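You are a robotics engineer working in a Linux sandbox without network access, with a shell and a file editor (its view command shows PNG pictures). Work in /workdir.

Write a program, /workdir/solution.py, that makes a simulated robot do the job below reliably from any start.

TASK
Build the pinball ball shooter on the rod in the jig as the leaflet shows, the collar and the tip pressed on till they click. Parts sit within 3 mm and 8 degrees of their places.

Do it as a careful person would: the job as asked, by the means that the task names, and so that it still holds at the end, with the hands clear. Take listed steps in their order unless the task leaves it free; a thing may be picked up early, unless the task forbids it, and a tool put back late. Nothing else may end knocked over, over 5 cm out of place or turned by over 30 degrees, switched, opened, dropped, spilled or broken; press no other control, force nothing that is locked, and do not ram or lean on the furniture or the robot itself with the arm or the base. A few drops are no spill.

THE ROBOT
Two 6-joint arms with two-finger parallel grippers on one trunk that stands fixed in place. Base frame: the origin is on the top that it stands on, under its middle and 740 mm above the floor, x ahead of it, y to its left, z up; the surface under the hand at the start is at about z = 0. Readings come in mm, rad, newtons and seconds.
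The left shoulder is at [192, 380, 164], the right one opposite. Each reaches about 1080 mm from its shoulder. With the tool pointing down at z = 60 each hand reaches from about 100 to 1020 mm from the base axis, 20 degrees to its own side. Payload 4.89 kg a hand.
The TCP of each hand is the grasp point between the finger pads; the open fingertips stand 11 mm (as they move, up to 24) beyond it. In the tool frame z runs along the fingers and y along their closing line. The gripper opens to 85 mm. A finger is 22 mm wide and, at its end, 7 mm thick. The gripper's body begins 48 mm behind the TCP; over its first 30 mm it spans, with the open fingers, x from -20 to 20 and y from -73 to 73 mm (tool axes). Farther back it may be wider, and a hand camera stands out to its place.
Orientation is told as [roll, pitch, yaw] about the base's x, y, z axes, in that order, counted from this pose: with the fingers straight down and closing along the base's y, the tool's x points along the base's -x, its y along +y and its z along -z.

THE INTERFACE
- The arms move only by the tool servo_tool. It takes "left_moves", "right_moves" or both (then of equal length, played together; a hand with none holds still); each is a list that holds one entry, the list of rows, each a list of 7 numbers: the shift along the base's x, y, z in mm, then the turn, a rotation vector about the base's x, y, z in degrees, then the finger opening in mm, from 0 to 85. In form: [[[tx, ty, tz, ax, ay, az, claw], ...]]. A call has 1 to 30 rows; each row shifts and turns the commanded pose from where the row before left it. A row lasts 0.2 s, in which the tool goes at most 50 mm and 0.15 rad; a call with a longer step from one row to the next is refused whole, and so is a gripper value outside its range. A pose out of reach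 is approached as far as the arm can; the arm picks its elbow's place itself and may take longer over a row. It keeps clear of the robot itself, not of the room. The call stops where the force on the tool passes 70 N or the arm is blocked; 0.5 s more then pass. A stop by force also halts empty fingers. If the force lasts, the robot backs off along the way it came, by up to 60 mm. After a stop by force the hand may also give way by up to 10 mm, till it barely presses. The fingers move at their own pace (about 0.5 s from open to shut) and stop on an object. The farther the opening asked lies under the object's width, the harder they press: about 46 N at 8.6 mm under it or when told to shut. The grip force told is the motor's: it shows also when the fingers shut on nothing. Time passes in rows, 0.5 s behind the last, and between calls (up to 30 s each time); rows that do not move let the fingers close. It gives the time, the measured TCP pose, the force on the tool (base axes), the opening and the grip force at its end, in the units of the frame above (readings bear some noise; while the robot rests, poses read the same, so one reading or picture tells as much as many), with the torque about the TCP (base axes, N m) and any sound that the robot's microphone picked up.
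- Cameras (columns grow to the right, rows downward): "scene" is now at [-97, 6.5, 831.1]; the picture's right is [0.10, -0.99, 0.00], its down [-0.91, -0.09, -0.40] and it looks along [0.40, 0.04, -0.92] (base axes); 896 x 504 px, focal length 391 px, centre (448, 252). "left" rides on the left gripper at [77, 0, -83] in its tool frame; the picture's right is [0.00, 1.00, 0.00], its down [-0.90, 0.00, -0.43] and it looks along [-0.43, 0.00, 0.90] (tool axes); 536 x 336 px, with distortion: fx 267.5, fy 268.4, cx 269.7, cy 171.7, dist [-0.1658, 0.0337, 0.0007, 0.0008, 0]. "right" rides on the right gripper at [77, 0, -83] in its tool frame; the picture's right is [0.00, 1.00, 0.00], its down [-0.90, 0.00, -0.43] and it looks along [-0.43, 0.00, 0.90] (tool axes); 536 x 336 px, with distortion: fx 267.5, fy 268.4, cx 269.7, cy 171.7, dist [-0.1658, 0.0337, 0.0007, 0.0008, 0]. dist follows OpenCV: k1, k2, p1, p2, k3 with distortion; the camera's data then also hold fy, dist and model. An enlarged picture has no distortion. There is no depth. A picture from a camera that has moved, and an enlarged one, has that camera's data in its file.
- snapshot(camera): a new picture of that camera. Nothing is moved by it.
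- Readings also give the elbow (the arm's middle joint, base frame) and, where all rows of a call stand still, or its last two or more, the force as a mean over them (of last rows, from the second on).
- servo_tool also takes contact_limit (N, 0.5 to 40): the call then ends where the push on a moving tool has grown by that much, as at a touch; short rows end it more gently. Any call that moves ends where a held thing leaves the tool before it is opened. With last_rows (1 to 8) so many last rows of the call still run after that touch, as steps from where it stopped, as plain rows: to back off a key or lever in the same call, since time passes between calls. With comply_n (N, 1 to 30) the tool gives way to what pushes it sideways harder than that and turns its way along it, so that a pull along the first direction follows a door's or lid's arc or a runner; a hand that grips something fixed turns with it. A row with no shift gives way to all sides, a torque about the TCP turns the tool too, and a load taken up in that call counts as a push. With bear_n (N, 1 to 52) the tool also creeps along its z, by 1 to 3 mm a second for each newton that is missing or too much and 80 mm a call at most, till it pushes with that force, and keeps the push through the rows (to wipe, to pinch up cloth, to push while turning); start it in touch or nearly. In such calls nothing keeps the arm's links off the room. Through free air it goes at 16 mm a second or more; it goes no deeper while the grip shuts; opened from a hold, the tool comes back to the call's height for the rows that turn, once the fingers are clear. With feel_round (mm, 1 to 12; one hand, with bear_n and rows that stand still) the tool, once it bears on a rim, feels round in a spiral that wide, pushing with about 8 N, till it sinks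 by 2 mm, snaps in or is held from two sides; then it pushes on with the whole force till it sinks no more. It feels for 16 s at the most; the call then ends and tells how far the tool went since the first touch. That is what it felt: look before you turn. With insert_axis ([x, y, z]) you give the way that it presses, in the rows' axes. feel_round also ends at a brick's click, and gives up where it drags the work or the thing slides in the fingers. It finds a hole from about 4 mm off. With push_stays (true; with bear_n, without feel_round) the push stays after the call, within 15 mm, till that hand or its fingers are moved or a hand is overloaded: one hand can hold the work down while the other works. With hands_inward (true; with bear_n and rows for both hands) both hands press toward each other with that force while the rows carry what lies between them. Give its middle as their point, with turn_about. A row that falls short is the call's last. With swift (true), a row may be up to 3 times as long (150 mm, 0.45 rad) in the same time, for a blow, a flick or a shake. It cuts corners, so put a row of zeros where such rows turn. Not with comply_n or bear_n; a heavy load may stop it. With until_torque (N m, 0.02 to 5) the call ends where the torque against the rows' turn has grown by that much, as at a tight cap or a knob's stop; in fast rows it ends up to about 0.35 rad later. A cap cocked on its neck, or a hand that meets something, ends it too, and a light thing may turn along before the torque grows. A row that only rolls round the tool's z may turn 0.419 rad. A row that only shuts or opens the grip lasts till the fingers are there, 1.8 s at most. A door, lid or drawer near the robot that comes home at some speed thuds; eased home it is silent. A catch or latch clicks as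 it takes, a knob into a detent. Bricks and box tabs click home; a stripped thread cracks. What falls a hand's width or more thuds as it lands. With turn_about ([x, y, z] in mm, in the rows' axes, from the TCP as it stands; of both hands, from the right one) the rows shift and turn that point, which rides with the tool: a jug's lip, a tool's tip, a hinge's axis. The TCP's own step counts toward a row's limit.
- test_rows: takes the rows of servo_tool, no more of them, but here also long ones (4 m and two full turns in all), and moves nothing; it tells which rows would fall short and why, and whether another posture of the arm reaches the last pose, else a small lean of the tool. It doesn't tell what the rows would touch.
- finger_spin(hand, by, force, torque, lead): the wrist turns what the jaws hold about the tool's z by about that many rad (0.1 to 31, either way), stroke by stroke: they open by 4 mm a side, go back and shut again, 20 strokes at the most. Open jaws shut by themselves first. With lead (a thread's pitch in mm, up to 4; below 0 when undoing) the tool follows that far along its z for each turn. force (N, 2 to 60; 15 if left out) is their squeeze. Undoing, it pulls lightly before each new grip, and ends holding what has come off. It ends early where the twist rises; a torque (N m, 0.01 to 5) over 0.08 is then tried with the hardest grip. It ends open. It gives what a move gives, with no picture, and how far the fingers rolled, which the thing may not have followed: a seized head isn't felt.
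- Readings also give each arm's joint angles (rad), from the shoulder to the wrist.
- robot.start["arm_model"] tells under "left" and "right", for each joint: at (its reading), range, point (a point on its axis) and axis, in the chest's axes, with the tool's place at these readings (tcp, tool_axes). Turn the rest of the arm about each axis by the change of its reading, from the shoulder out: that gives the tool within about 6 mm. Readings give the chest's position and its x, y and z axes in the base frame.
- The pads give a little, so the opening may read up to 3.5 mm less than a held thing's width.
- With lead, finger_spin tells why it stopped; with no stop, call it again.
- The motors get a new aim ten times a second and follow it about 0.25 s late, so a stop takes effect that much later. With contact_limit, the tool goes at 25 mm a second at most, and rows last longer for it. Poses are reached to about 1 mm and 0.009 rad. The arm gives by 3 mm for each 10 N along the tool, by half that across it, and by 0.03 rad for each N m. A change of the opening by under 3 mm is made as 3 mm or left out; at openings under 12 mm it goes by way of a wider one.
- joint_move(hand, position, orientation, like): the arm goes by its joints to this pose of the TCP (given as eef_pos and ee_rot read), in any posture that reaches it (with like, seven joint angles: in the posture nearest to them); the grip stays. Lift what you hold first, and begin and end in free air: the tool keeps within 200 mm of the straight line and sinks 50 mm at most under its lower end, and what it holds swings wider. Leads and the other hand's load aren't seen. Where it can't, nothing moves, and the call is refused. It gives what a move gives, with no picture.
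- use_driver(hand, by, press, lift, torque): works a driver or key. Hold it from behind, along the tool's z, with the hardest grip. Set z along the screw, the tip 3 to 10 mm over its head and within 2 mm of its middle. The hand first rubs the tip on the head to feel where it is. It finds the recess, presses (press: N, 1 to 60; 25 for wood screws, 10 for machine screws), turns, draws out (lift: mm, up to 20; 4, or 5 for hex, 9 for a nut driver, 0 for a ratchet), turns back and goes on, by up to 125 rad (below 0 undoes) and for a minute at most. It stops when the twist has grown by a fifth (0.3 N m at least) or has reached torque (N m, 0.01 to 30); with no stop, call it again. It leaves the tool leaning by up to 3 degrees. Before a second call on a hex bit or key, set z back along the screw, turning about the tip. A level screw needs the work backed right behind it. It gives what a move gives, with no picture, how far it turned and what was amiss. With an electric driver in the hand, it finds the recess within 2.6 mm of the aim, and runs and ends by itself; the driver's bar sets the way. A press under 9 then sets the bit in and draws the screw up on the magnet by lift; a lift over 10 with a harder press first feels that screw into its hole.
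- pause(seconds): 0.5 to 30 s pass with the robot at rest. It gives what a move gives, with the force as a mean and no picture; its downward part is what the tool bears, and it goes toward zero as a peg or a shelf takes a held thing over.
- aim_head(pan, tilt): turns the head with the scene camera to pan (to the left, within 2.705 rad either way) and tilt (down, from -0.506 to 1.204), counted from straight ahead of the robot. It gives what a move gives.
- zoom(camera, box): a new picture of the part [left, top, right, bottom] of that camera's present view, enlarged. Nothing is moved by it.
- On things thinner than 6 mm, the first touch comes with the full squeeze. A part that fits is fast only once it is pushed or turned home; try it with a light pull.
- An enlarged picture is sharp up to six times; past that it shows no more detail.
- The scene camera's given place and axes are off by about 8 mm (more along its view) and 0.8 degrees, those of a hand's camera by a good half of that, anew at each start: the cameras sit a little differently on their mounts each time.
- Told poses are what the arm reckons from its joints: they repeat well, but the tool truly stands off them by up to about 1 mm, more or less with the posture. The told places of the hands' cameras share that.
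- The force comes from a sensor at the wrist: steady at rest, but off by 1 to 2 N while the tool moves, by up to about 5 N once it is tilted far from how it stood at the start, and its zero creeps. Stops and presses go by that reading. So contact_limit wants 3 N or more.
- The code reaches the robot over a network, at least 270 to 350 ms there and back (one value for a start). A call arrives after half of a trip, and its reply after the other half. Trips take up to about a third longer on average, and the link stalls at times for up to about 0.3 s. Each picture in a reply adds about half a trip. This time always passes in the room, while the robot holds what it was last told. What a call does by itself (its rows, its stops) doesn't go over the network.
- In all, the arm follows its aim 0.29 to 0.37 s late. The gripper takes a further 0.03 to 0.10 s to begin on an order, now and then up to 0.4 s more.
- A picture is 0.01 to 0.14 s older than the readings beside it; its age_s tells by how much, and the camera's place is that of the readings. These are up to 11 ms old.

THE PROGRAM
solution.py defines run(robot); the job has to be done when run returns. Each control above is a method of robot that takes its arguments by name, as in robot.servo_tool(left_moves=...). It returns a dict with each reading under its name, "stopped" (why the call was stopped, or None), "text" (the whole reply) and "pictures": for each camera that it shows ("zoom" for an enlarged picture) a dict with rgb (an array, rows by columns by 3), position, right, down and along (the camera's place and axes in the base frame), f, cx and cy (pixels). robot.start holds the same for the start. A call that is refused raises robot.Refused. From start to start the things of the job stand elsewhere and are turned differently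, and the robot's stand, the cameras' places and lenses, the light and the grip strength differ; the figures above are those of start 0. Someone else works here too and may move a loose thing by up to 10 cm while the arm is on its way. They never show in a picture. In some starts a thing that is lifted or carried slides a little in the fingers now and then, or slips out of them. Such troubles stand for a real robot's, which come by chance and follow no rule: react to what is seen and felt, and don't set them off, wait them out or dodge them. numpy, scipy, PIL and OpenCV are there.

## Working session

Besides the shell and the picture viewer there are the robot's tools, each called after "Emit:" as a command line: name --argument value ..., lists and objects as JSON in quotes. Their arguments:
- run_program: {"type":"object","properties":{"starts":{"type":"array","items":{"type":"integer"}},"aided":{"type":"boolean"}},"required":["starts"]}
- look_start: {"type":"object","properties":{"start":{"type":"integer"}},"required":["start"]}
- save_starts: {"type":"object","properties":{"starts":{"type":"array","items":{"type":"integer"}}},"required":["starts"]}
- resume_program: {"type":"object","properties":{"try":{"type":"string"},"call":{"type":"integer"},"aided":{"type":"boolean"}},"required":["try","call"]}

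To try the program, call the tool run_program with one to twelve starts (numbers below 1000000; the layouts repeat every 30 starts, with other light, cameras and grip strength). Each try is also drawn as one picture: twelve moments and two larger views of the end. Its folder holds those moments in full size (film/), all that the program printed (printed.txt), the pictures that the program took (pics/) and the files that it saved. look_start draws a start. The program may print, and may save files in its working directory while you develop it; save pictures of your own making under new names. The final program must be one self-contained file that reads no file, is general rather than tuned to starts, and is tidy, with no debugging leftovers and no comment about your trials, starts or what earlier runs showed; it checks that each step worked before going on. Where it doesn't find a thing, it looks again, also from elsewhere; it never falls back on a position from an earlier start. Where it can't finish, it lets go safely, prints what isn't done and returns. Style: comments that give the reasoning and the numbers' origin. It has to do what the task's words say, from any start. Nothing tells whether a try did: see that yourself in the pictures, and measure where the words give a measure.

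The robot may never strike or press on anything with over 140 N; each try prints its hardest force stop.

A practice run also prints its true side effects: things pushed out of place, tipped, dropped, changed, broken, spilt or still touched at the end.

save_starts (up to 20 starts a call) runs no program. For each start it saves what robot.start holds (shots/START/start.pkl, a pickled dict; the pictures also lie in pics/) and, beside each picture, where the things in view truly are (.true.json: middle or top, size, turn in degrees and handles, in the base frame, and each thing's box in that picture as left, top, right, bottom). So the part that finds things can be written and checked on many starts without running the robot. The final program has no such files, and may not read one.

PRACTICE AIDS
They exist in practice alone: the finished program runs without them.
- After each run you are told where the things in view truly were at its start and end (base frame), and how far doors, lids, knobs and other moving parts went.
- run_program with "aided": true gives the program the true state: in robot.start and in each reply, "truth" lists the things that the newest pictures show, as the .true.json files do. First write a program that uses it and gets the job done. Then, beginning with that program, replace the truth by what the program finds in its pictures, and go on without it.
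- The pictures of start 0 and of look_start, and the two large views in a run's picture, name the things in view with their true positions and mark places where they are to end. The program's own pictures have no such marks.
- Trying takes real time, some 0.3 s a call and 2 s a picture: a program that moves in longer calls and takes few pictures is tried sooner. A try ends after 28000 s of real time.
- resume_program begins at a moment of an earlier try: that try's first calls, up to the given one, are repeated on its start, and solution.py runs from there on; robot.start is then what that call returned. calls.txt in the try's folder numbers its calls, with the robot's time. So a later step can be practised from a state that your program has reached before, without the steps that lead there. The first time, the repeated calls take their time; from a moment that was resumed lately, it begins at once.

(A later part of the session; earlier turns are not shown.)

```bash
cd /workdir; ls -la . dev tools; cat dev/p1_geom.py
```

```text
.:
total 56
drwxr-xr-x  9 agent agent  4096 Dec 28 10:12 .
drwxr-xr-x 22 root  root   4096 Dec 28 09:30 ..
drwxr-xr-x  2 agent agent  4096 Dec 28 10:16 dev
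drwxr-xr-x  2 agent agent  4096 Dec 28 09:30 pics
drwxr-xr-x  9 agent agent  4096 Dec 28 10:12 runs
drwxr-xr-x 42 agent agent  4096 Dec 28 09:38 shots
-rw-r--r--  1 agent agent 17716 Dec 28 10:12 solution.py
drwxr-xr-x  3 agent agent  4096 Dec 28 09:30 start0
drwxr-xr-x  2 agent agent  4096 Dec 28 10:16 tools
drwxr-xr-x  2 agent agent  4096 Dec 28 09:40 view

dev:
total 68
drwxr-xr-x 2 agent agent  4096 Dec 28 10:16 .
drwxr-xr-x 9 agent agent  4096 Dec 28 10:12 ..
-rw-r--r-- 1 agent agent  1403 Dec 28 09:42 e1.py
-rw-r--r-- 1 agent agent  1921 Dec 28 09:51 e2.py
-rw-r--r-- 1 agent agent  3782 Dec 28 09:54 e3.py
-rw-r--r-- 1 agent agent  3972 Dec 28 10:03 e4.py
-rw-r--r-- 1 agent agent   652 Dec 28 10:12 e5.py
-rw-r--r-- 1 agent agent  2835 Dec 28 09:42 lib0.py
-rw-r--r-- 1 agent agent 14227 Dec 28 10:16 p1_geom.py
-rw-r--r-- 1 agent agent 14931 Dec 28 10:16 p2_plan.py
-rw-r--r-- 1 agent agent  3921 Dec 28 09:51 x_bot.py

tools:
total 44
drwxr-xr-x 2 agent agent 4096 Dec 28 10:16 .
drwxr-xr-x 9 agent agent 4096 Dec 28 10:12 ..
-rw-r--r-- 1 agent agent  542 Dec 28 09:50 layouts.py
-rw-r--r-- 1 agent agent  597 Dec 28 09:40 mont.py
-rw-r--r-- 1 agent agent  264 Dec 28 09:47 ov.py
-rw-r--r-- 1 agent agent 1021 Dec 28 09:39 summ.py
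-rw-r--r-- 1 agent agent 1025 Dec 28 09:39 summ2.py
-rw-r--r-- 1 agent agent 1280 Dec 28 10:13 t_grip.py
-rw-r--r-- 1 agent agent 2114 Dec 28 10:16 t_plan.py
-rw-r--r-- 1 agent agent 2486 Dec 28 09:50 t_reach.py
-rw-r--r-- 1 agent agent 1066 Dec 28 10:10 t_w.py
from collections import Counter
from dataclasses import dataclass

import cv2
import numpy as np
from scipy import ndimage, optimize
from scipy.spatial.transform import Rotation

# --------------------------------------------------------------------------------------
# Geometry (mm and rad, base frame, unless a name or a comment says otherwise)
# --------------------------------------------------------------------------------------
UP = np.array([0.0, 0.0, 1.0])
TOOL_DOWN = np.diag([-1.0, 1.0, -1.0])      # the tool's axes at roll = pitch = yaw = 0
HANDS = ("right", "left")


def turn(vector):
    return Rotation.from_rotvec(vector).as_matrix()


def heading(angle):
    return np.array([np.cos(angle), np.sin(angle), 0.0])


def bearing(vector):
    return np.arctan2(vector[1], vector[0])


def unit(vector):
    return vector / np.linalg.norm(vector, axis=-1, keepdims=True)


def wrap(angle, period=2 * np.pi):
    return (angle + period / 2) % period - period / 2


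def attitude(azimuth, lean):
    """Tool axes with the wrist leaning toward `azimuth` and the camera on the upper side.
    A negative lean tips the wrist the other way, with the camera underneath."""
    return turn(azimuth * UP) @ turn([0, lean, 0]) @ TOOL_DOWN


# --------------------------------------------------------------------------------------
# The arms. Link lengths and joint ranges are those of robot.start["arm_model"], whose
# third joint is a dummy; the left arm is the mirror image of the right one.
# --------------------------------------------------------------------------------------
SHOULDER = np.array([60.0, -420.0, 164.0])
UPPER_ARM, FOREARM, SIDE_STEP, WRIST_STEP, HAND_LENGTH = 425.0, 392.0, 134.0, 100.0, 242.0
# Ranges less a reserve of about 0.1 rad; the elbow stays bent and the wrist off its singular pose.
JOINT_LOW = np.array([-2.87, -1.55, 0.25, -1.05, 0.25, -2.95])
JOINT_HIGH = np.array([2.87, 1.85, 2.76, 4.66, 2.87, 2.95])
MIRROR = {"right": np.array([1.0, 1.0, 1.0]), "left": np.array([1.0, -1.0, 1.0])}


def forward(hand, joints):
    """TCP, tool axes and the landmarks of the links for an (n, 6) array of joint angles."""
    pan, lift, elbow, pitch, swing, roll = np.atleast_2d(joints).T[:, :, None]
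    out = np.cos(pan) * [1, 0, 0] + np.sin(pan) * [0, 1, 0]
    side = np.cross(UP, out)
    at_elbow = SHOULDER + UPPER_ARM * (np.sin(lift) * out + np.cos(lift) * UP)
    at_wrist = at_elbow + FOREARM * (np.sin(lift + elbow) * out + np.cos(lift + elbow) * UP)
    dip = lift + elbow - pitch
    ahead = np.cos(dip) * out - np.sin(dip) * UP
    below = -np.sin(dip) * out - np.cos(dip) * UP
    z = np.sin(swing) * below + np.cos(swing) * side
    across = np.sin(swing) * side - np.cos(swing) * below
    x = np.sin(roll) * across - np.cos(roll) * ahead
    y = np.sin(roll) * ahead + np.cos(roll) * across
    tcp = at_wrist + SIDE_STEP * side + WRIST_STEP * ahead + HAND_LENGTH * z
    m = MIRROR[hand]
    axes = np.stack([x * m, y * m * m[1], z * m], axis=2)
    return tcp * m, axes, (SHOULDER * m + 0 * tcp, at_elbow * m, at_wrist * m, side * m, ahead * m)


def inverse(hand, tcp, axes):
    """Elbow-up joint angles, (n, 6), for n poses; rows of NaN where a pose is out of range."""
    m = MIRROR[hand]
    axes = np.reshape(axes, (-1, 3, 3))
    x, z = axes[:, :, 0] * m, axes[:, :, 2] * m
    hub = np.atleast_2d(tcp) * m - HAND_LENGTH * z - SHOULDER
    x, z = np.broadcast_to(x, hub.shape), np.broadcast_to(z, hub.shape)

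    def dot(a, b):
        return np.sum(a * b, axis=1)

    with np.errstate(invalid="ignore", divide="ignore"):
        pan = wrap(bearing(hub.T) - np.arcsin(SIDE_STEP / np.hypot(hub[:, 0], hub[:, 1])))
        out = np.stack([np.cos(pan), np.sin(pan), 0 * pan], axis=1)
        side = np.cross(UP, out)
        swing = np.arccos(dot(z, side))
        dip = np.arctan2(-dot(z, out), -z[:, 2])
        ahead = np.cos(dip)[:, None] * out - np.sin(dip)[:, None] * UP
        reach, rise = dot(hub - WRIST_STEP * ahead, out), hub[:, 2] - WRIST_STEP * ahead[:, 2]
        elbow = np.arccos((reach**2 + rise**2 - UPPER_ARM**2 - FOREARM**2) / (2 * UPPER_ARM * FOREARM))
        lift = np.arctan2(reach, rise) - np.arctan2(FOREARM * np.sin(elbow), UPPER_ARM + FOREARM * np.cos(elbow))
        roll = np.arctan2(dot(x, np.cross(ahead, z)), -dot(x, ahead))
        joints = np.stack([pan, lift, elbow, lift + elbow - dip, swing, roll], axis=1)
        joints[~np.all((joints > JOINT_LOW) & (joints < JOINT_HIGH), axis=1)] = np.nan
    return joints


def finger_reach(opening):
    """How far the fingertips stand beyond the TCP: 11 mm open, 24 mm shut, on the arc of
    their 57 mm parallel links."""
    return np.sqrt(57.0**2 - (opening / 2 - 4.5) ** 2) - 32.5


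def hand_bubbles(opening):
    """The hand as spheres in the tool frame, a row each: x, y, z, radius and the gap to keep.
    The sizes are read from pictures of the gripper and rounded up."""
    tip, half = finger_reach(opening), opening / 2
    both = (-1, 1)
    pads = [(7 * i, j * (half + 3.6), tip - 4, 4, 2) for i in both for j in both]
    fingers = [(4 * i, j * (half + 6.5), tip - back, 7.5, 2) for i in both for j in both for back in (13, 25, 37)]
    knuckle, heel = np.array([half + 27.5, tip - 49]), np.array([55 + 0.1 * opening, -65 - 0.3 * opening])
    outer = [(7 * i, j * y, z, 9, 3) for i in both for j in both for y, z in np.linspace(knuckle, heel, 4)]
    inner = [(0, j * y, z, 19, 3) for j in both for y, z in np.linspace([half + 8, tip - 56], [22, -86], 3)]
    palm = [(0, 0, -64, 18, 3), (0, 0, -118, 43, 5)]
    fittings = [(84, 0, -98, 21, 6), (55, 0, -114, 14, 6), (-43, 0, -95, 19, 3), (-43, 0, -110, 19, 3)]
    wrist = [(0, 0, -z, 45, 10) for z in (145, 178, 211, 244, 270)]
    return np.array(pads + fingers + outer + inner + palm + fittings + wrist)


def bubbles(hand, joints, opening):
    """A whole arm as spheres: centres (n, k, 3), radii and gaps, from the fingertips inward."""
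    tcp, axes, (shoulder, elbow, wrist, side, ahead) = forward(hand, joints)
    on_hand = hand_bubbles(opening)
    centres = [tcp[:, None] + on_hand[:, :3] @ axes.transpose(0, 2, 1)]
    radii, gaps = list(on_hand[:, 3]), list(on_hand[:, 4])
    links = ((wrist + SIDE_STEP * side - 25 * ahead, wrist + SIDE_STEP * side + 60 * ahead, 46, 3),
             (wrist - 20 * side, wrist + 90 * side, 46, 4),
             (wrist + 7 * side, elbow + 7 * side, 48, 9),
             (elbow + 10 * side, elbow + 155 * side, 66, 4),
             (elbow + 138 * side, shoulder + 138 * side, 56, 8),
             (shoulder + 150 * side, shoulder, 66, 4),
             (shoulder - 50 * UP, shoulder - 100 * UP, 68, 2))
    for a, b, radius, count in links:
        centres.append(a[:, None] + np.linspace(0, 1, count)[:, None] * (b - a)[:, None])
        radii += [radius] * count
        gaps += [14] * count
    return np.concatenate(centres, axis=1), np.array(radii), np.array(gaps)


# Ranges of spheres, in the order in which bubbles() lists them.
FINGERS, JAWS, BODY, GRIPPER = slice(0, 16), slice(0, 38), slice(38, 49), slice(0, 46)
HAND_AND_WRIST, LONG_LINKS, MOVING = slice(0, 56), slice(59, None), slice(0, -3)


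def spacing(points, centres):
    """Distances from points (..., n, 3) to centres (..., m, 3), as (..., n, m)."""
    square = (np.sum(points**2, -1)[..., None] + np.sum(centres**2, -1)[..., None, :]
              - 2 * points @ np.swapaxes(centres, -1, -2))
    return np.sqrt(np.maximum(square, 0))


# --------------------------------------------------------------------------------------
# The room, as named solids. A solid is a function that gives the distance of points.
# --------------------------------------------------------------------------------------
def capsule(a, b, radius):
    a, b = np.array(a, float), np.array(b, float)

    def distance(points):
        share = np.clip((points - a) @ (b - a) / ((b - a) @ (b - a) + 1e-9), 0, 1)
        return np.linalg.norm(points - a - share[..., None] * (b - a), axis=-1) - radius
    return distance


def slab(centre, size, yaw=0.0, rounding=0.0):
    """A box turned about z; `rounding` rounds its upright edges, up to a cylinder."""
    half, axes = np.array(size) / 2 - [rounding, rounding, 0], turn(yaw * UP)

    def distance(points):
        over = np.abs((points - centre) @ axes) - half
        flat = np.hypot(np.maximum(over[..., 0], 0), np.maximum(over[..., 1], 0)) - rounding
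        return np.hypot(np.maximum(flat, 0), np.maximum(over[..., 2], 0))
    return distance


def half_space(point, outward):
    return lambda points: (points - point) @ outward


def easel(foot, facing):
    """A leaflet: an A3 sheet that leans back on a stand, as a wedge. `foot` is the middle of
    its lower edge and `facing` the way from its front to its back."""
    axes = turn(facing * UP)

    def distance(points):
        deep, wide, high = np.moveaxis((points - foot) @ axes, -1, 0)
        profile = np.max([high * 0.45 - deep * 0.893, high - 265, deep - 193], axis=0)
        return np.hypot(np.maximum(profile, 0), np.maximum(np.abs(wide) - 210, 0))
    return distance


class Room:
    """What the arms have to keep clear of, and ways through it."""

    def __init__(self):
        # The robot's own trunk: a round foot, a plate on it and a mast that leans back.
        self.solids = {"table": half_space(np.zeros(3), UP),
                       "foot": slab([0, 0, 36], [104, 104, 72], rounding=52),
                       "plate": slab([-22, 0, 84], [196, 56, 26]),
                       "mast": capsule([0, 0, 95], [-150, 0, 750], 26),
                       "head": capsule([-150, -60, 830], [-150, 60, 830], 110)}
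        self.joints, self.parks = {}, {}
        self.random = np.random.default_rng(0)

    def idle_arm(self, hand, parked):
        """Spheres of the arm that isn't `hand`, where it is or where it would be parked."""
        second = HANDS[hand == "right"]
        centres, radii, _ = bubbles(second, (self.parks if parked else self.joints)[second], 85)
        return centres[0], radii

    def leeway(self, hand, joints, opening, ignore=(), touch=(), parked=False):
        """For each posture the least gap, as a multiple of the wanted one (1 is enough).
        Solids in `ignore` don't count, those in `touch` may be as near the fingers as they like."""
        joints = np.atleast_2d(joints)
        valid = ~np.isnan(joints[:, 0])
        result = np.full(len(joints), -9.0)
        if not valid.any():
            return result
        centres, radii, gaps = bubbles(hand, joints[valid], opening)
        moving = centres[:, MOVING]
        others, sizes = self.idle_arm(hand, parked)
        nearest = (spacing(moving, others) - sizes).min(axis=2)
        own = spacing(centres[:, GRIPPER], centres[:, LONG_LINKS]) - radii[LONG_LINKS] - 10
        nearest[:, GRIPPER] = np.minimum(nearest[:, GRIPPER], own.min(axis=2))
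        for name, solid in self.solids.items():
            if name not in ignore:
                # The arms' bases stand in the unsurveyed ground, so only hands are kept out of it.
                which = HAND_AND_WRIST if name.startswith("unseen") else slice(None)
                distance = solid(moving[:, which])
                if name in touch:
                    distance[:, FINGERS] = np.inf
                nearest[:, which] = np.minimum(nearest[:, which], distance)
        result[valid] = ((nearest - radii[MOVING]) / gaps[MOVING]).min(axis=1)
        return result

    @staticmethod
    def between(a, b, step=0.02):
        count = int(np.abs(b - a).max() / step) + 2
        return a + np.linspace(0, 1, count)[:, None] * (b - a)

    def route(self, hand, goal, opening):
        """Postures that lead from where the arm is to `goal`, or None. Straight in joint space
        if that is free, else by the cheapest free detour over one or two postures."""
        start = self.joints[hand]
        ends = self.leeway(hand, [start, goal], opening)

        def free(a, b, step=0.02):
            # Three times the least gap on the way; near a tight end, what that end has.
            path = self.between(a, b, step)
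            wanted = np.min([np.minimum(end - 0.3 + 12 * np.abs(path - pose).max(axis=1), 3.0)
                             for end, pose in zip(ends, (start, goal))], axis=0)
            return np.all(self.leeway(hand, path, opening) >= np.minimum(wanted, [3.0, 1.5][relaxed]))

        def raised(joints, by):
            tcp, axes, _ = forward(hand, joints)
            return inverse(hand, tcp + by * UP, axes)[0]

        for relaxed in (0, 1):
            heights = [forward(hand, joints)[0][0, 2] for joints in (start, goal)]
            ways = [[]] + [[raised(start, max(top - heights[0], 0)), raised(goal, max(top - heights[1], 0))]
                           for top in (130, 200, 270, 340, 420)]
            for way in ways:
                way = [start, *way, goal]
                if not np.isnan(way).any() and all(free(a, b) for a, b in zip(way, way[1:])):
                    return way
            # Random stations round the direct way, with the arm drawn in or raised.
            share = self.random.uniform(0, 1, (400, 6))
            stations = start + share * (goal - start) + self.random.normal(0, 0.4, (400, 6)) - [0, 0.2, 0.2, 0.4, 0, 0]
            stations = np.clip(stations, JOINT_LOW, JOINT_HIGH)
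            stations = stations[self.leeway(hand, stations, opening) > 3]
            stations = sorted(stations, key=lambda s: np.linalg.norm(s - start) + np.linalg.norm(s - goal))
            heads = [[start]] + [way for way in ([start, raised(start, by)] for by in (80, 200))
                                 if not np.isnan(way).any() and free(*way)]
            tails = [[goal]] + [way for way in ([raised(goal, by), goal] for by in (80, 200))
                                if not np.isnan(way).any() and free(*way)]
            for station in stations[:50]:
                head = next((w for w in heads if free(w[-1], station, 0.1) and free(w[-1], station)), None)
                tail = head and next((w for w in tails if free(station, w[0], 0.1) and free(station, w[0])), None)
                if tail:
                    return head + [station] + tail
        return None
```

```bash
cd /workdir; cat dev/p2_plan.py; cat dev/x_bot.py; cat tools/t_plan.py tools/layouts.py
```

```text
# --------------------------------------------------------------------------------------
# The parts. Sizes are measured in enlarged pictures; the seats follow from stacking the
# parts, in the leaflet's order, on the knob that stands out of the jig.
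# --------------------------------------------------------------------------------------
ROD_TOP, KNOB_TOP, JIG_SIZE = 196.0, 32.0, np.array([70.0, 110.0, 28.0])
BLOCK_SIZE = np.array([150.0, 60.0, 10.0])      # the board on whose peg the long spring waits
FLANGE = np.array([56.0, 44.0, 5.0])


@dataclass(frozen=True)
class Part:
    name: str
    radius: float           # where it is gripped
    length: float
    seat: float             # height of its lower face in the finished shooter
    grip_height: float      # of the fingers' lowest corner over that face
    play: float             # how far off the rod's axis it still slips on
    clicks: bool = False


SHORT_SPRING = Part("short spring", 9.0, 19.0, 32.0, 3.0, 2.4)
HOUSING = Part("housing", 9.25, 45.0, 51.0, 22.0, 3.0)
LONG_SPRING = Part("long spring", 7.0, 67.0, 96.0, 30.0, 2.2)
COLLAR = Part("collar", 9.0, 10.0, 164.0, 1.7, 1.7, clicks=True)
TIP = Part("tip", 8.0, 22.0, 181.0, 3.0, 1.7, clicks=True)
PARTS = (SHORT_SPRING, HOUSING, LONG_SPRING, COLLAR, TIP)


@dataclass
class Pose:
    """A frame. A part's origin is the middle of its lower face, its z its own axis and its x,
    for the housing, the flange's length."""
    at: np.ndarray
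    axes: np.ndarray

    def __matmul__(self, other):
        return Pose(self.at + self.axes @ other.at, self.axes @ other.axes)

    def inverted(self):
        return Pose(-self.axes.T @ self.at, self.axes.T)

    def place(self, points):
        return self.at + np.asarray(points, float) @ self.axes.T

    def shifted(self, by):
        return Pose(self.at + by, self.axes)

    @property
    def upright(self):
        return self.axes[2, 2] > 0.9


def standing(at, yaw=0.0):
    return Pose(np.array(at, float), turn(yaw * UP))


def lying(part, middle, yaw):
    """A part on its side, with its upper end toward `yaw`."""
    return Pose(middle - part.length / 2 * heading(yaw), turn(yaw * UP) @ turn([0, np.pi / 2, 0]))


def middle_of(part, pose):
    return pose.place(part.length / 2 * UP)


def solid_of(part, pose):
    if not pose.upright:
        inset = 0.6 * part.radius
        return capsule(pose.place(inset * UP), pose.place((part.length - inset) * UP), part.radius + 1)
    body = slab(middle_of(part, pose), [2 * part.radius] * 2 + [part.length], rounding=part.radius)
    if part is not HOUSING:
        return body
    flange = slab(pose.place(FLANGE[2] / 2 * UP), FLANGE + [0, 0, 4], bearing(pose.axes[:, 0]), rounding=8)
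    return lambda points: np.minimum(body(points), flange(points))


# --------------------------------------------------------------------------------------
# Choosing a grip. With the tool leaning by 40 degrees the hand camera looks straight down
# the held part's bore, and the rod passes the palm, so that a part can be led down to its
# seat. Other leans are taken as the room demands. A part that lies on its side is gripped
# from above and turned upright by tipping the whole hand.
# --------------------------------------------------------------------------------------
CAMERA_AT = np.array([77.0, 0.0, -83.0])
CAMERA_AXES = Rotation.from_matrix(np.array([[0, 1, 0], [-0.903, 0, -0.43], [-0.43, 0, 0.903]]).T).as_matrix()
PAD_HALF_WIDTH = 11.0
AZIMUTHS = np.radians(np.arange(0, 360, 7.5))
SIDE_ROOM = (8.0, 5.0, 3.0)     # per finger while it comes down beside a part; less in a tight spot


@dataclass
class Grip:
    hand: str
    tool: Pose          # the tool's pose as the fingers shut
    width: float        # of the part between the pads
    opening: float      # on the way down
    cost: float
    goal: Pose = None   # the part's pose where it is to be let go, for a move across the table


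def grip_poses(part, pose, to_rod):
    """Tool poses that would hold the part: a list of (pose, width, cost)."""
    found = []
    if pose.upright:
        tip = finger_reach(2 * part.radius)
        for degrees in (40, 32, 48, 24, 12, 0) if to_rod else (30, 15, 0, -15, -30, 45):
            lean = np.radians(degrees)
            # The part's axis runs through the pad's lowest corner, or its end when upright.
            x = -(PAD_HALF_WIDTH - 1) * np.clip(degrees / 40, -1, 1)
            height = part.grip_height + (PAD_HALF_WIDTH - abs(x)) * abs(np.sin(lean))
            for azimuth in AZIMUTHS:
                axes = attitude(azimuth, lean)
                found.append((Pose(pose.place(height * UP) - axes @ [x, 0, tip], axes), 2 * part.radius,
                              abs(degrees - (40 if to_rod else 30)) / 30))
        return found
    middle, way = middle_of(part, pose), bearing(pose.axes[:, 2])
    # (azimuth, width, cost): across the body with the camera at the upper end, as the rod needs
    # it; for a mere move also the other way round, or by the two end faces.
    holds = [(way + np.pi, 2 * part.radius, 0.0)]
    if not to_rod:
        holds += [(way, 2 * part.radius, 0.0)]
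        holds += [(way + side * np.pi / 2, part.length, 0.5) for side in (-1, 1) if part is TIP]
    for azimuth, width, extra in holds:
        for degrees in range(-36, 13 if to_rod else 49, 12):
            lean = np.radians(degrees)
            axes = attitude(azimuth, lean)
            # The lowest corner passes 1.7 mm over the table, and the stretch of the pad that is
            # level with the part's axis is centred on the part.
            corner = np.array([-PAD_HALF_WIDTH * np.copysign(1, lean), 0, finger_reach(width)])
            depth = part.radius - 1.7
            toward_wrist = depth * abs(np.tan(lean))
            away = min(depth / max(abs(np.tan(lean)), 1e-6), (2 * PAD_HALF_WIDTH - depth * abs(np.sin(lean))) / np.cos(lean))
            shift = np.copysign(1, lean) * (away - toward_wrist) / 2 * heading(azimuth)
            found.append((Pose(middle - depth * UP + shift - axes @ corner, axes), width,
                          extra + abs(degrees - (-24 if to_rod else 0)) / 60))
    return found


def hover_height(part, pose):
    """How far over its gripping pose the hand waits: the fingertips clear the part by 25 mm."""
    return 25 + (part.length - part.grip_height if pose.upright else 2 * part.radius)


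def lowest_on_rod(part, held):
    """The lowest height to which the hand can lead the part (`held` is its pose in the tool
    frame) before the rod's top comes too near the palm or the camera."""
    spheres = hand_bubbles(2 * part.radius)[BODY]
    x, y, z = held.inverted().place(spheres[:, :3]).T
    room = (spheres[:, 3] + spheres[:, 4] + 4) ** 2 - x**2 - y**2
    return max([part.seat, *(ROD_TOP - z + np.sqrt(np.abs(room)))[room > 0]])


class Planner:
    def __init__(self, room, jig):
        self.room, self.jig = room, jig     # the jig's x points at the leaflet, its y along its length

    def column(self, hand, tools, rises, opening, ignore=(), touch=()):
        """Leeway (at most 3) of each tool pose when it is raised by each of `rises`."""
        at, axes = np.array([t.at for t in tools]), np.array([t.axes for t in tools])
        least = np.full(len(tools), 3.0)
        for rise in rises:
            alive = least >= 1
            if alive.any():
                joints = inverse(hand, at[alive] + rise * UP, axes[alive])
                least[alive] = np.minimum(least[alive], self.room.leeway(hand, joints, opening, ignore, touch, True))
        return least

    def travel_cost(self, hand, tools, start=None):
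        joints = inverse(hand, np.array([t.at for t in tools]), np.array([t.axes for t in tools]))
        start = self.room.joints[hand] if start is None else start
        return 0.08 * np.nan_to_num(np.linalg.norm(joints - start, axis=1), nan=99)

    def on_table(self, hand, part, pose, tools, opening):
        """Leeway of the fingers' way down beside a part that rests at `pose`."""
        support = ("table", "block") if middle_of(part, pose)[2] > (
            part.length / 2 if pose.upright else part.radius) + 5 else ("table",)
        rises = np.linspace(0, hover_height(part, pose) + 15, 5)
        return self.column(hand, tools, rises, opening, (part.name,), support)

    def grips(self, part, pose, to_rod, hands):
        """The grips that the room allows, the best first."""
        result = []
        candidates = grip_poses(part, pose, to_rod)
        for hand in hands:
            for width in {c[1] for c in candidates}:
                rest = [c for c in candidates if c[1] == width]
                for tightness, side_room in enumerate(SIDE_ROOM):
                    if not rest:
                        break
                    tools = [c[0] for c in rest]
                    leeway = self.on_table(hand, part, pose, tools, width + 2 * side_room)
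                    costs = self.travel_cost(hand, tools) + 0.4 * (3 - leeway) + 0.5 * tightness
                    result += [Grip(hand, c[0], width, width + 2 * side_room, c[2] + cost)
                               for c, gap, cost in zip(rest, leeway, costs) if gap >= 1]
                    rest = [c for c, gap in zip(rest, leeway) if -4 < gap < 1]
        return sorted(result, key=lambda grip: grip.cost)

    def onto_rod(self, hand, part, held, start=None):
        """The part's best pose at the rod's top for this hold, and its cost; or None."""
        along_jig = bearing(self.jig.axes[:, 1])
        spins = [along_jig, along_jig + np.pi] if part is HOUSING else AZIMUTHS
        poses = [standing(self.jig.place(ROD_TOP * UP), spin) for spin in spins]
        tools = [pose @ held.inverted() for pose in poses]
        rises = np.linspace(45, lowest_on_rod(part, held) - ROD_TOP, 5)
        leeway = self.column(hand, tools, rises, 2 * part.radius + 16, ("rod", "stack", part.name))
        costs = self.travel_cost(hand, tools, start) + 0.4 * (3 - leeway) + 99 * (leeway < 1)
        best = np.argmin(costs)
        return (poses[best], costs[best]) if leeway[best] >= 1 else None

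    def straight_to_rod(self, part, pose, hands, most_fall):
        best, tried = None, Counter()
        for grip in self.grips(part, pose, True, hands):
            held = grip.tool.inverted() @ pose
            fall = lowest_on_rod(part, held) - part.seat
            kind = (grip.hand, round(held.axes[2, 2], 2))
            if best and grip.cost > best.cost:
                break
            # Round parts in the same hold have the same ways onto the rod, so two tries tell.
            if fall > most_fall or tried[kind] >= (12 if part is HOUSING else 2):
                continue
            tried[kind] += 1
            way = self.onto_rod(grip.hand, part, held, inverse(grip.hand, grip.tool.at, grip.tool.axes)[0])
            if way and (best is None or grip.cost + way[1] < best.cost):
                grip.cost += way[1]
                best = grip
        return best

    def by_way_of_table(self, part, pose, hands, most_fall):
        """A grip with which the part is first moved to an open spot, from where it can go on."""
        grips = self.grips(part, pose, False, hands)[:40]
        middle = middle_of(part, pose)
        height = part.length / 2 if pose.upright else part.radius
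        spots = self.jig.place([(x, y, height) for x in range(-160, 101, 40) for y in range(-320, 321, 40)])
        free = np.min([solid(spots * [1, 1, 0] + z * UP) for name, solid in self.room.solids.items()
                       for z in (10, 90) if name not in ("table", part.name)], axis=0)
        spots, free = spots[free > 55], free[free > 55]
        order = np.argsort(np.linalg.norm(spots - middle, axis=1) - 3 * np.minimum(free, 110))
        spins = np.radians([0, 45, -45, 90, -90, 135, -135, 180])
        for spot in spots[order[:30]] if grips else ():
            for spin in spins:
                axes = turn(spin * UP) @ pose.axes
                goal = Pose(spot - axes @ (part.length / 2 * UP), axes)
                for hand in hands:
                    own = [grip for grip in grips if grip.hand == hand]
                    if not own:
                        continue
                    leeway = self.on_table(hand, part, goal, [goal @ pose.inverted() @ g.tool for g in own], 40)
                    usable = [grip for grip, gap in zip(own, leeway) if gap >= 1.5]
                    onward = usable and self.straight_to_rod(part, goal, hands, most_fall)
                    if onward and onward.cost < 1.6:
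                        usable[0].goal = goal
                        return usable[0]
        return None

    def plan(self, part, pose, hands):
        """A spring may slide the last 60 mm by itself, which is less than a hand's width. Only
        if no move across the table helps is a longer slide accepted."""
        return (self.straight_to_rod(part, pose, hands, 60) or self.by_way_of_table(part, pose, hands, 60)
                or self.straight_to_rod(part, pose, hands, ROD_TOP))

    def choose_parks(self):
        """For each arm a folded posture that keeps its shoulder and hand far from the work."""
        work = self.jig.place([(x, y, 200) for x in (-120, 100) for y in (-250, 0, 250)])
        for hand in HANDS:
            pans = np.linspace(JOINT_LOW[0] + 0.1, JOINT_HIGH[0] - 0.1, 29)
            options = np.array([[pan, *FOLDED] for pan in pans])
            centres, radii, _ = bubbles(hand, options, 85)
            distance = (spacing(centres, work) - radii[:, None]).min(axis=1)
            merit = np.minimum(distance, 300).mean(axis=1) - 6 * np.abs(pans - self.room.joints[hand][0])
            free = self.room.leeway(hand, options, 85) > 3
            self.room.parks[hand] = self.room.joints[hand]
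            for index in np.argsort(-merit):
                if free[index] and self.room.route(hand, options[index], 85):
                    self.room.parks[hand] = options[index]
                    break


FOLDED = (-0.15, 0.5, 0.35, np.pi / 2, 0.0)     # the joints after the first: upright, hand down


def furnish(room, jig):
    """What follows from the jig's place. The table is 800 mm deep, with the jig 480 mm from
    the wall; beyond the surveyed width there may be other work as tall as a leaflet."""
    facing = bearing(jig.axes[:, 0])
    room.solids["jig"] = slab(jig.place(JIG_SIZE[2] / 2 * UP), JIG_SIZE + [0, 0, 2], facing)
    room.solids["rod"] = capsule(jig.at, jig.place(ROD_TOP * UP), 6)
    room.solids["wall"] = half_space(jig.place([465, 0, 0]), -jig.axes[:, 0])
    for side in (-1, 1):
        room.solids[f"unseen {side}"] = slab(jig.place([0, side * 940, 0]), [1000, 1000, 70], facing)
        room.solids[f"unseen {side} far"] = slab(jig.place([0, side * 1070, 0]), [1000, 1000, 170], facing)
        room.solids[f"unseen {side} back"] = slab(jig.place([630, side * 980, 0]), [1000, 1000, 550], facing)

np.set_printoptions(precision=2,suppress=True,linewidth=200)
class Bot:
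    def __init__(s,robot):
        s.r=robot; s.last={}; s.room=Room(); s.T={}; s.note(robot.start)
        s.grip={h:85 if s.last[h+'_opening']>80 else max(0,s.last[h+'_opening']-10*(s.last[h+'_grasp_force']>5)) for h in HANDS}
    def note(s,r):
        s.last.update(r)
        for t in r.get('truth',[]): s.T[t['name']]=t
        for h in HANDS: s.room.joints[h]=np.delete(s.last[h+'_joint angles'],2)
    def t(s,n): return [v for k,v in s.T.items() if n in k][0]
    def pose(s,h): return np.array(s.last[h+'_eef_pos'],float),Rotation.from_euler('xyz',s.last[h+'_ee_rot']).as_matrix()@TOOL_DOWN
    def rows(s,h,rows,tag='',**k):
        r=s.r.servo_tool(**{h+'_moves':[[list(map(float,x)) for x in rows]]},**k); s.note(r)
        if tag is not None: s.show(h,r,tag)
        return r
    def show(s,h,r,tag=''):
        extra=[l for l in r['text'].split('\n') if not l.startswith(('left','right','chest','clock','head'))]
        print(f"{tag} t={r['clock']}",r[h+'_eef_pos'],r[h+'_ee_rot'],'F',r[h+'_wrist_force'],'op',r[h+'_opening'],r[h+'_grasp_force'],extra)
    def move(s,h,p=None,R=None,grip=None,step=40,hold=0,**k):
        p0,Rc=s.pose(h)
        if grip is not None: s.grip[h]=grip
        p=p0 if p is None else np.array(p,float); R=Rc if R is None else R
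        w=Rotation.from_matrix(R@Rc.T).as_rotvec(degrees=True)
        n=int(max(1,np.ceil(np.linalg.norm(p-p0)/step),np.ceil(np.linalg.norm(w)/7.5)))
        rows=[[*((p-p0)/n),*(w/n),s.grip[h]]]*n+[[0]*6+[s.grip[h]]]*hold
        for i in range(0,len(rows),30):
            r=s.rows(h,rows[i:i+30],**k)
            if r['stopped']: break
        return r
    def shift(s,h,d,**k): return s.move(h,s.pose(h)[0]+d,**k)
    def go(s,h,goal):
        way=s.room.route(h,goal,s.last[h+'_opening'])
        q=np.vstack([Room.between(a,b,.01) for a,b in zip(way,way[1:])]); P,A,_=forward(h,q)
        p,R=s.pose(h); rows=[]
        for i in range(len(q)):
            j=min(i+1,len(q)-1)
            if i==len(q)-1 or np.linalg.norm(P[j]-p)>45 or Rotation.from_matrix(A[j]@R.T).magnitude()>.135 :
                rows.append([*(P[i]-p),*Rotation.from_matrix(A[i]@R.T).as_rotvec(degrees=True),s.grip[h]]); p,R=P[i],A[i]
        for i in range(0,len(rows),30): r=s.rows(h,rows[i:i+30],tag=None)
        print('go',h,len(way),len(rows),'err',s.pose(h)[0]-p,r['stopped'])
    def zoomat(s,h,P,size):
        p,R=s.pose(h); pos=p+R@[77,0,-83]; A=R@np.array([[0,1,0],[-.903,0,-.43],[-.43,0,.903]]).T
        d=(P-pos)@A; x=d[:2]/d[2]; r2=x@x; x=x*(1-.166*r2+.034*r2*r2)
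        u,v=269.7+267.5*x[0],171.7+267.5*x[1]; H,W=336,536
        w=max(size*267/d[2]/2,H/12); box=[u-w*W/H,v-w,u+w*W/H,v+w]
        r=s.r.zoom(camera=h,box=[float(np.clip(b,0,m)) for b,m in zip(box,(W,H,W,H))]); s.note(r); return r
    def furnish(s,th):
        room=s.room; rod=np.array(th['shooter rod']['centre'],float); rod[2]=0; f=np.radians(th['shooter rod']['yaw']+90); s.rod=rod
        room.solids['rod']=capsule(rod,rod+200*UP,9); room.solids['jig']=slab(rod+15*UP,[70,110,30],f); room.solids['wall']=half_space(rod+470*heading(f),-heading(f))
        for n,t in th.items():
            c=np.array(t['centre'])
            if 'leaflet' in n: a=np.radians(t['yaw']+90); room.solids[n]=easel(c*[1,1,0]-97*heading(a),a)
            elif n!='shooter rod': room.solids[n]=slab(c,t['size'] if t['tilt']==0 else [22,22,16],np.radians(t['yaw']))
    def best(s,h,P,lean,grasp,op,ign,tch=('table',),dzs=(0,30,60),az=None):
        az=np.radians(np.arange(0,360,10)) if az is None else az
        R=np.array([attitude(a,lean) for a in az])
        sc=np.minimum(np.min([s.room.leeway(h,inverse(h,P+dz*UP-R@grasp,R),op,ign,tch) for dz in dzs],0),3)
        q=inverse(h,P-R@grasp,R); i=np.argmax(sc-.1*np.nan_to_num(np.abs(q-s.room.joints[h]).sum(1),nan=99)); print('best az',np.degrees(az[i]),sc[i]); return R[i]
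import sys,time; sys.path[:0]=['/workdir/tools']
exec(open('/workdir/dev/p1_geom.py').read()+open('/workdir/dev/p2_plan.py').read())
from layouts import *
np.set_printoptions(precision=2,suppress=True,linewidth=160)
NAMES=dict(zip(PARTS,['short barrel spring','shooter housing','long shooter spring','brass shooter collar','white shooter tip']))
def true_pose(part,t):
    c=np.array(t['centre'],float)
    return standing([*c[:2],t['foot_top_z'][0]],np.radians(t['yaw'])) if t['tilt']<45 else lying(part,c,np.radians(t['yaw']))
def world(s,th):
    room=Room(); r=th['shooter rod']; jig=standing([*r['centre'][:2],0],np.radians(r['yaw']+90)); furnish(room,jig)
    t=th['ball shooter leaflet']; a=np.radians(t['yaw']+90); room.solids['leaflet']=easel(np.array(t['centre'])*[1,1,0]-97*heading(a),a)
    if 'spring peg block' in th: t=th['spring peg block']; room.solids['block']=slab(np.array(t['centre'])*[1,1,.5],BLOCK_SIZE,np.radians(t['yaw']))
    poses={p:true_pose(p,th[n]) for p,n in NAMES.items() if n in th}
    for p in poses: room.solids[p.name]=solid_of(p,poses[p])
    d=pickle.load(open(f'/workdir/shots/{s}/start.pkl','rb'))
    room.joints={h:np.array([d[h+'_joint angles'][0],*FOLDED]) for h in HANDS}
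    return room,jig,poses
if __name__=='__main__':
  for s,th in layouts().items():
    if len(sys.argv)>1 and str(s) not in sys.argv[1:]: continue
    room,jig,poses=world(s,th); pl=Planner(room,jig); t0=time.time(); pl.choose_parks()
    o=f"{s:2d} parks {room.parks['right'][0]:.1f} {room.parks['left'][0]:.1f}"
    for p,pose in poses.items():
        g=pl.plan(p,pose,HANDS); o+=' | '+p.name[:3]+' '
        if g is None: o+='NONE'
        else:
            o+=f"{g.hand[0]} {np.degrees(np.arcsin(g.tool.axes[2,0]*-1))*-1:.0f} o{g.opening-g.width:.0f} c{g.cost:.1f}"+(f' MOVE w{g.width:.0f} {np.linalg.norm(g.goal.at-pose.at):.0f}' if g.goal else f' f{lowest_on_rod(p,g.tool.inverted()@pose)-p.seat:.0f}')
        del room.solids[p.name]
        if p is HOUSING: room.solids['stack']=solid_of(HOUSING,standing(jig.place(51*UP),bearing(jig.axes[:,1])))
    print(o,f'{time.time()-t0:.0f}s')
import pickle, json, numpy as np
def layouts():
    L={}
    for s in range(40):
        th=L.setdefault(s%30,{})
        for c in ['scene','left','right']:
            for t in json.load(open(f'/workdir/shots/{s}/pics/000_{c}.true.json'))['things']: th.setdefault(t['name'],t)
    for s,th in L.items():
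        if 'shooter rod' not in th:
            l=th['ball shooter leaflet']; a=np.radians(l['yaw']+90)
            th['shooter rod']=dict(centre=[l['centre'][0]-239*np.cos(a),l['centre'][1]-239*np.sin(a),101],yaw=l['yaw'])
    return L
```

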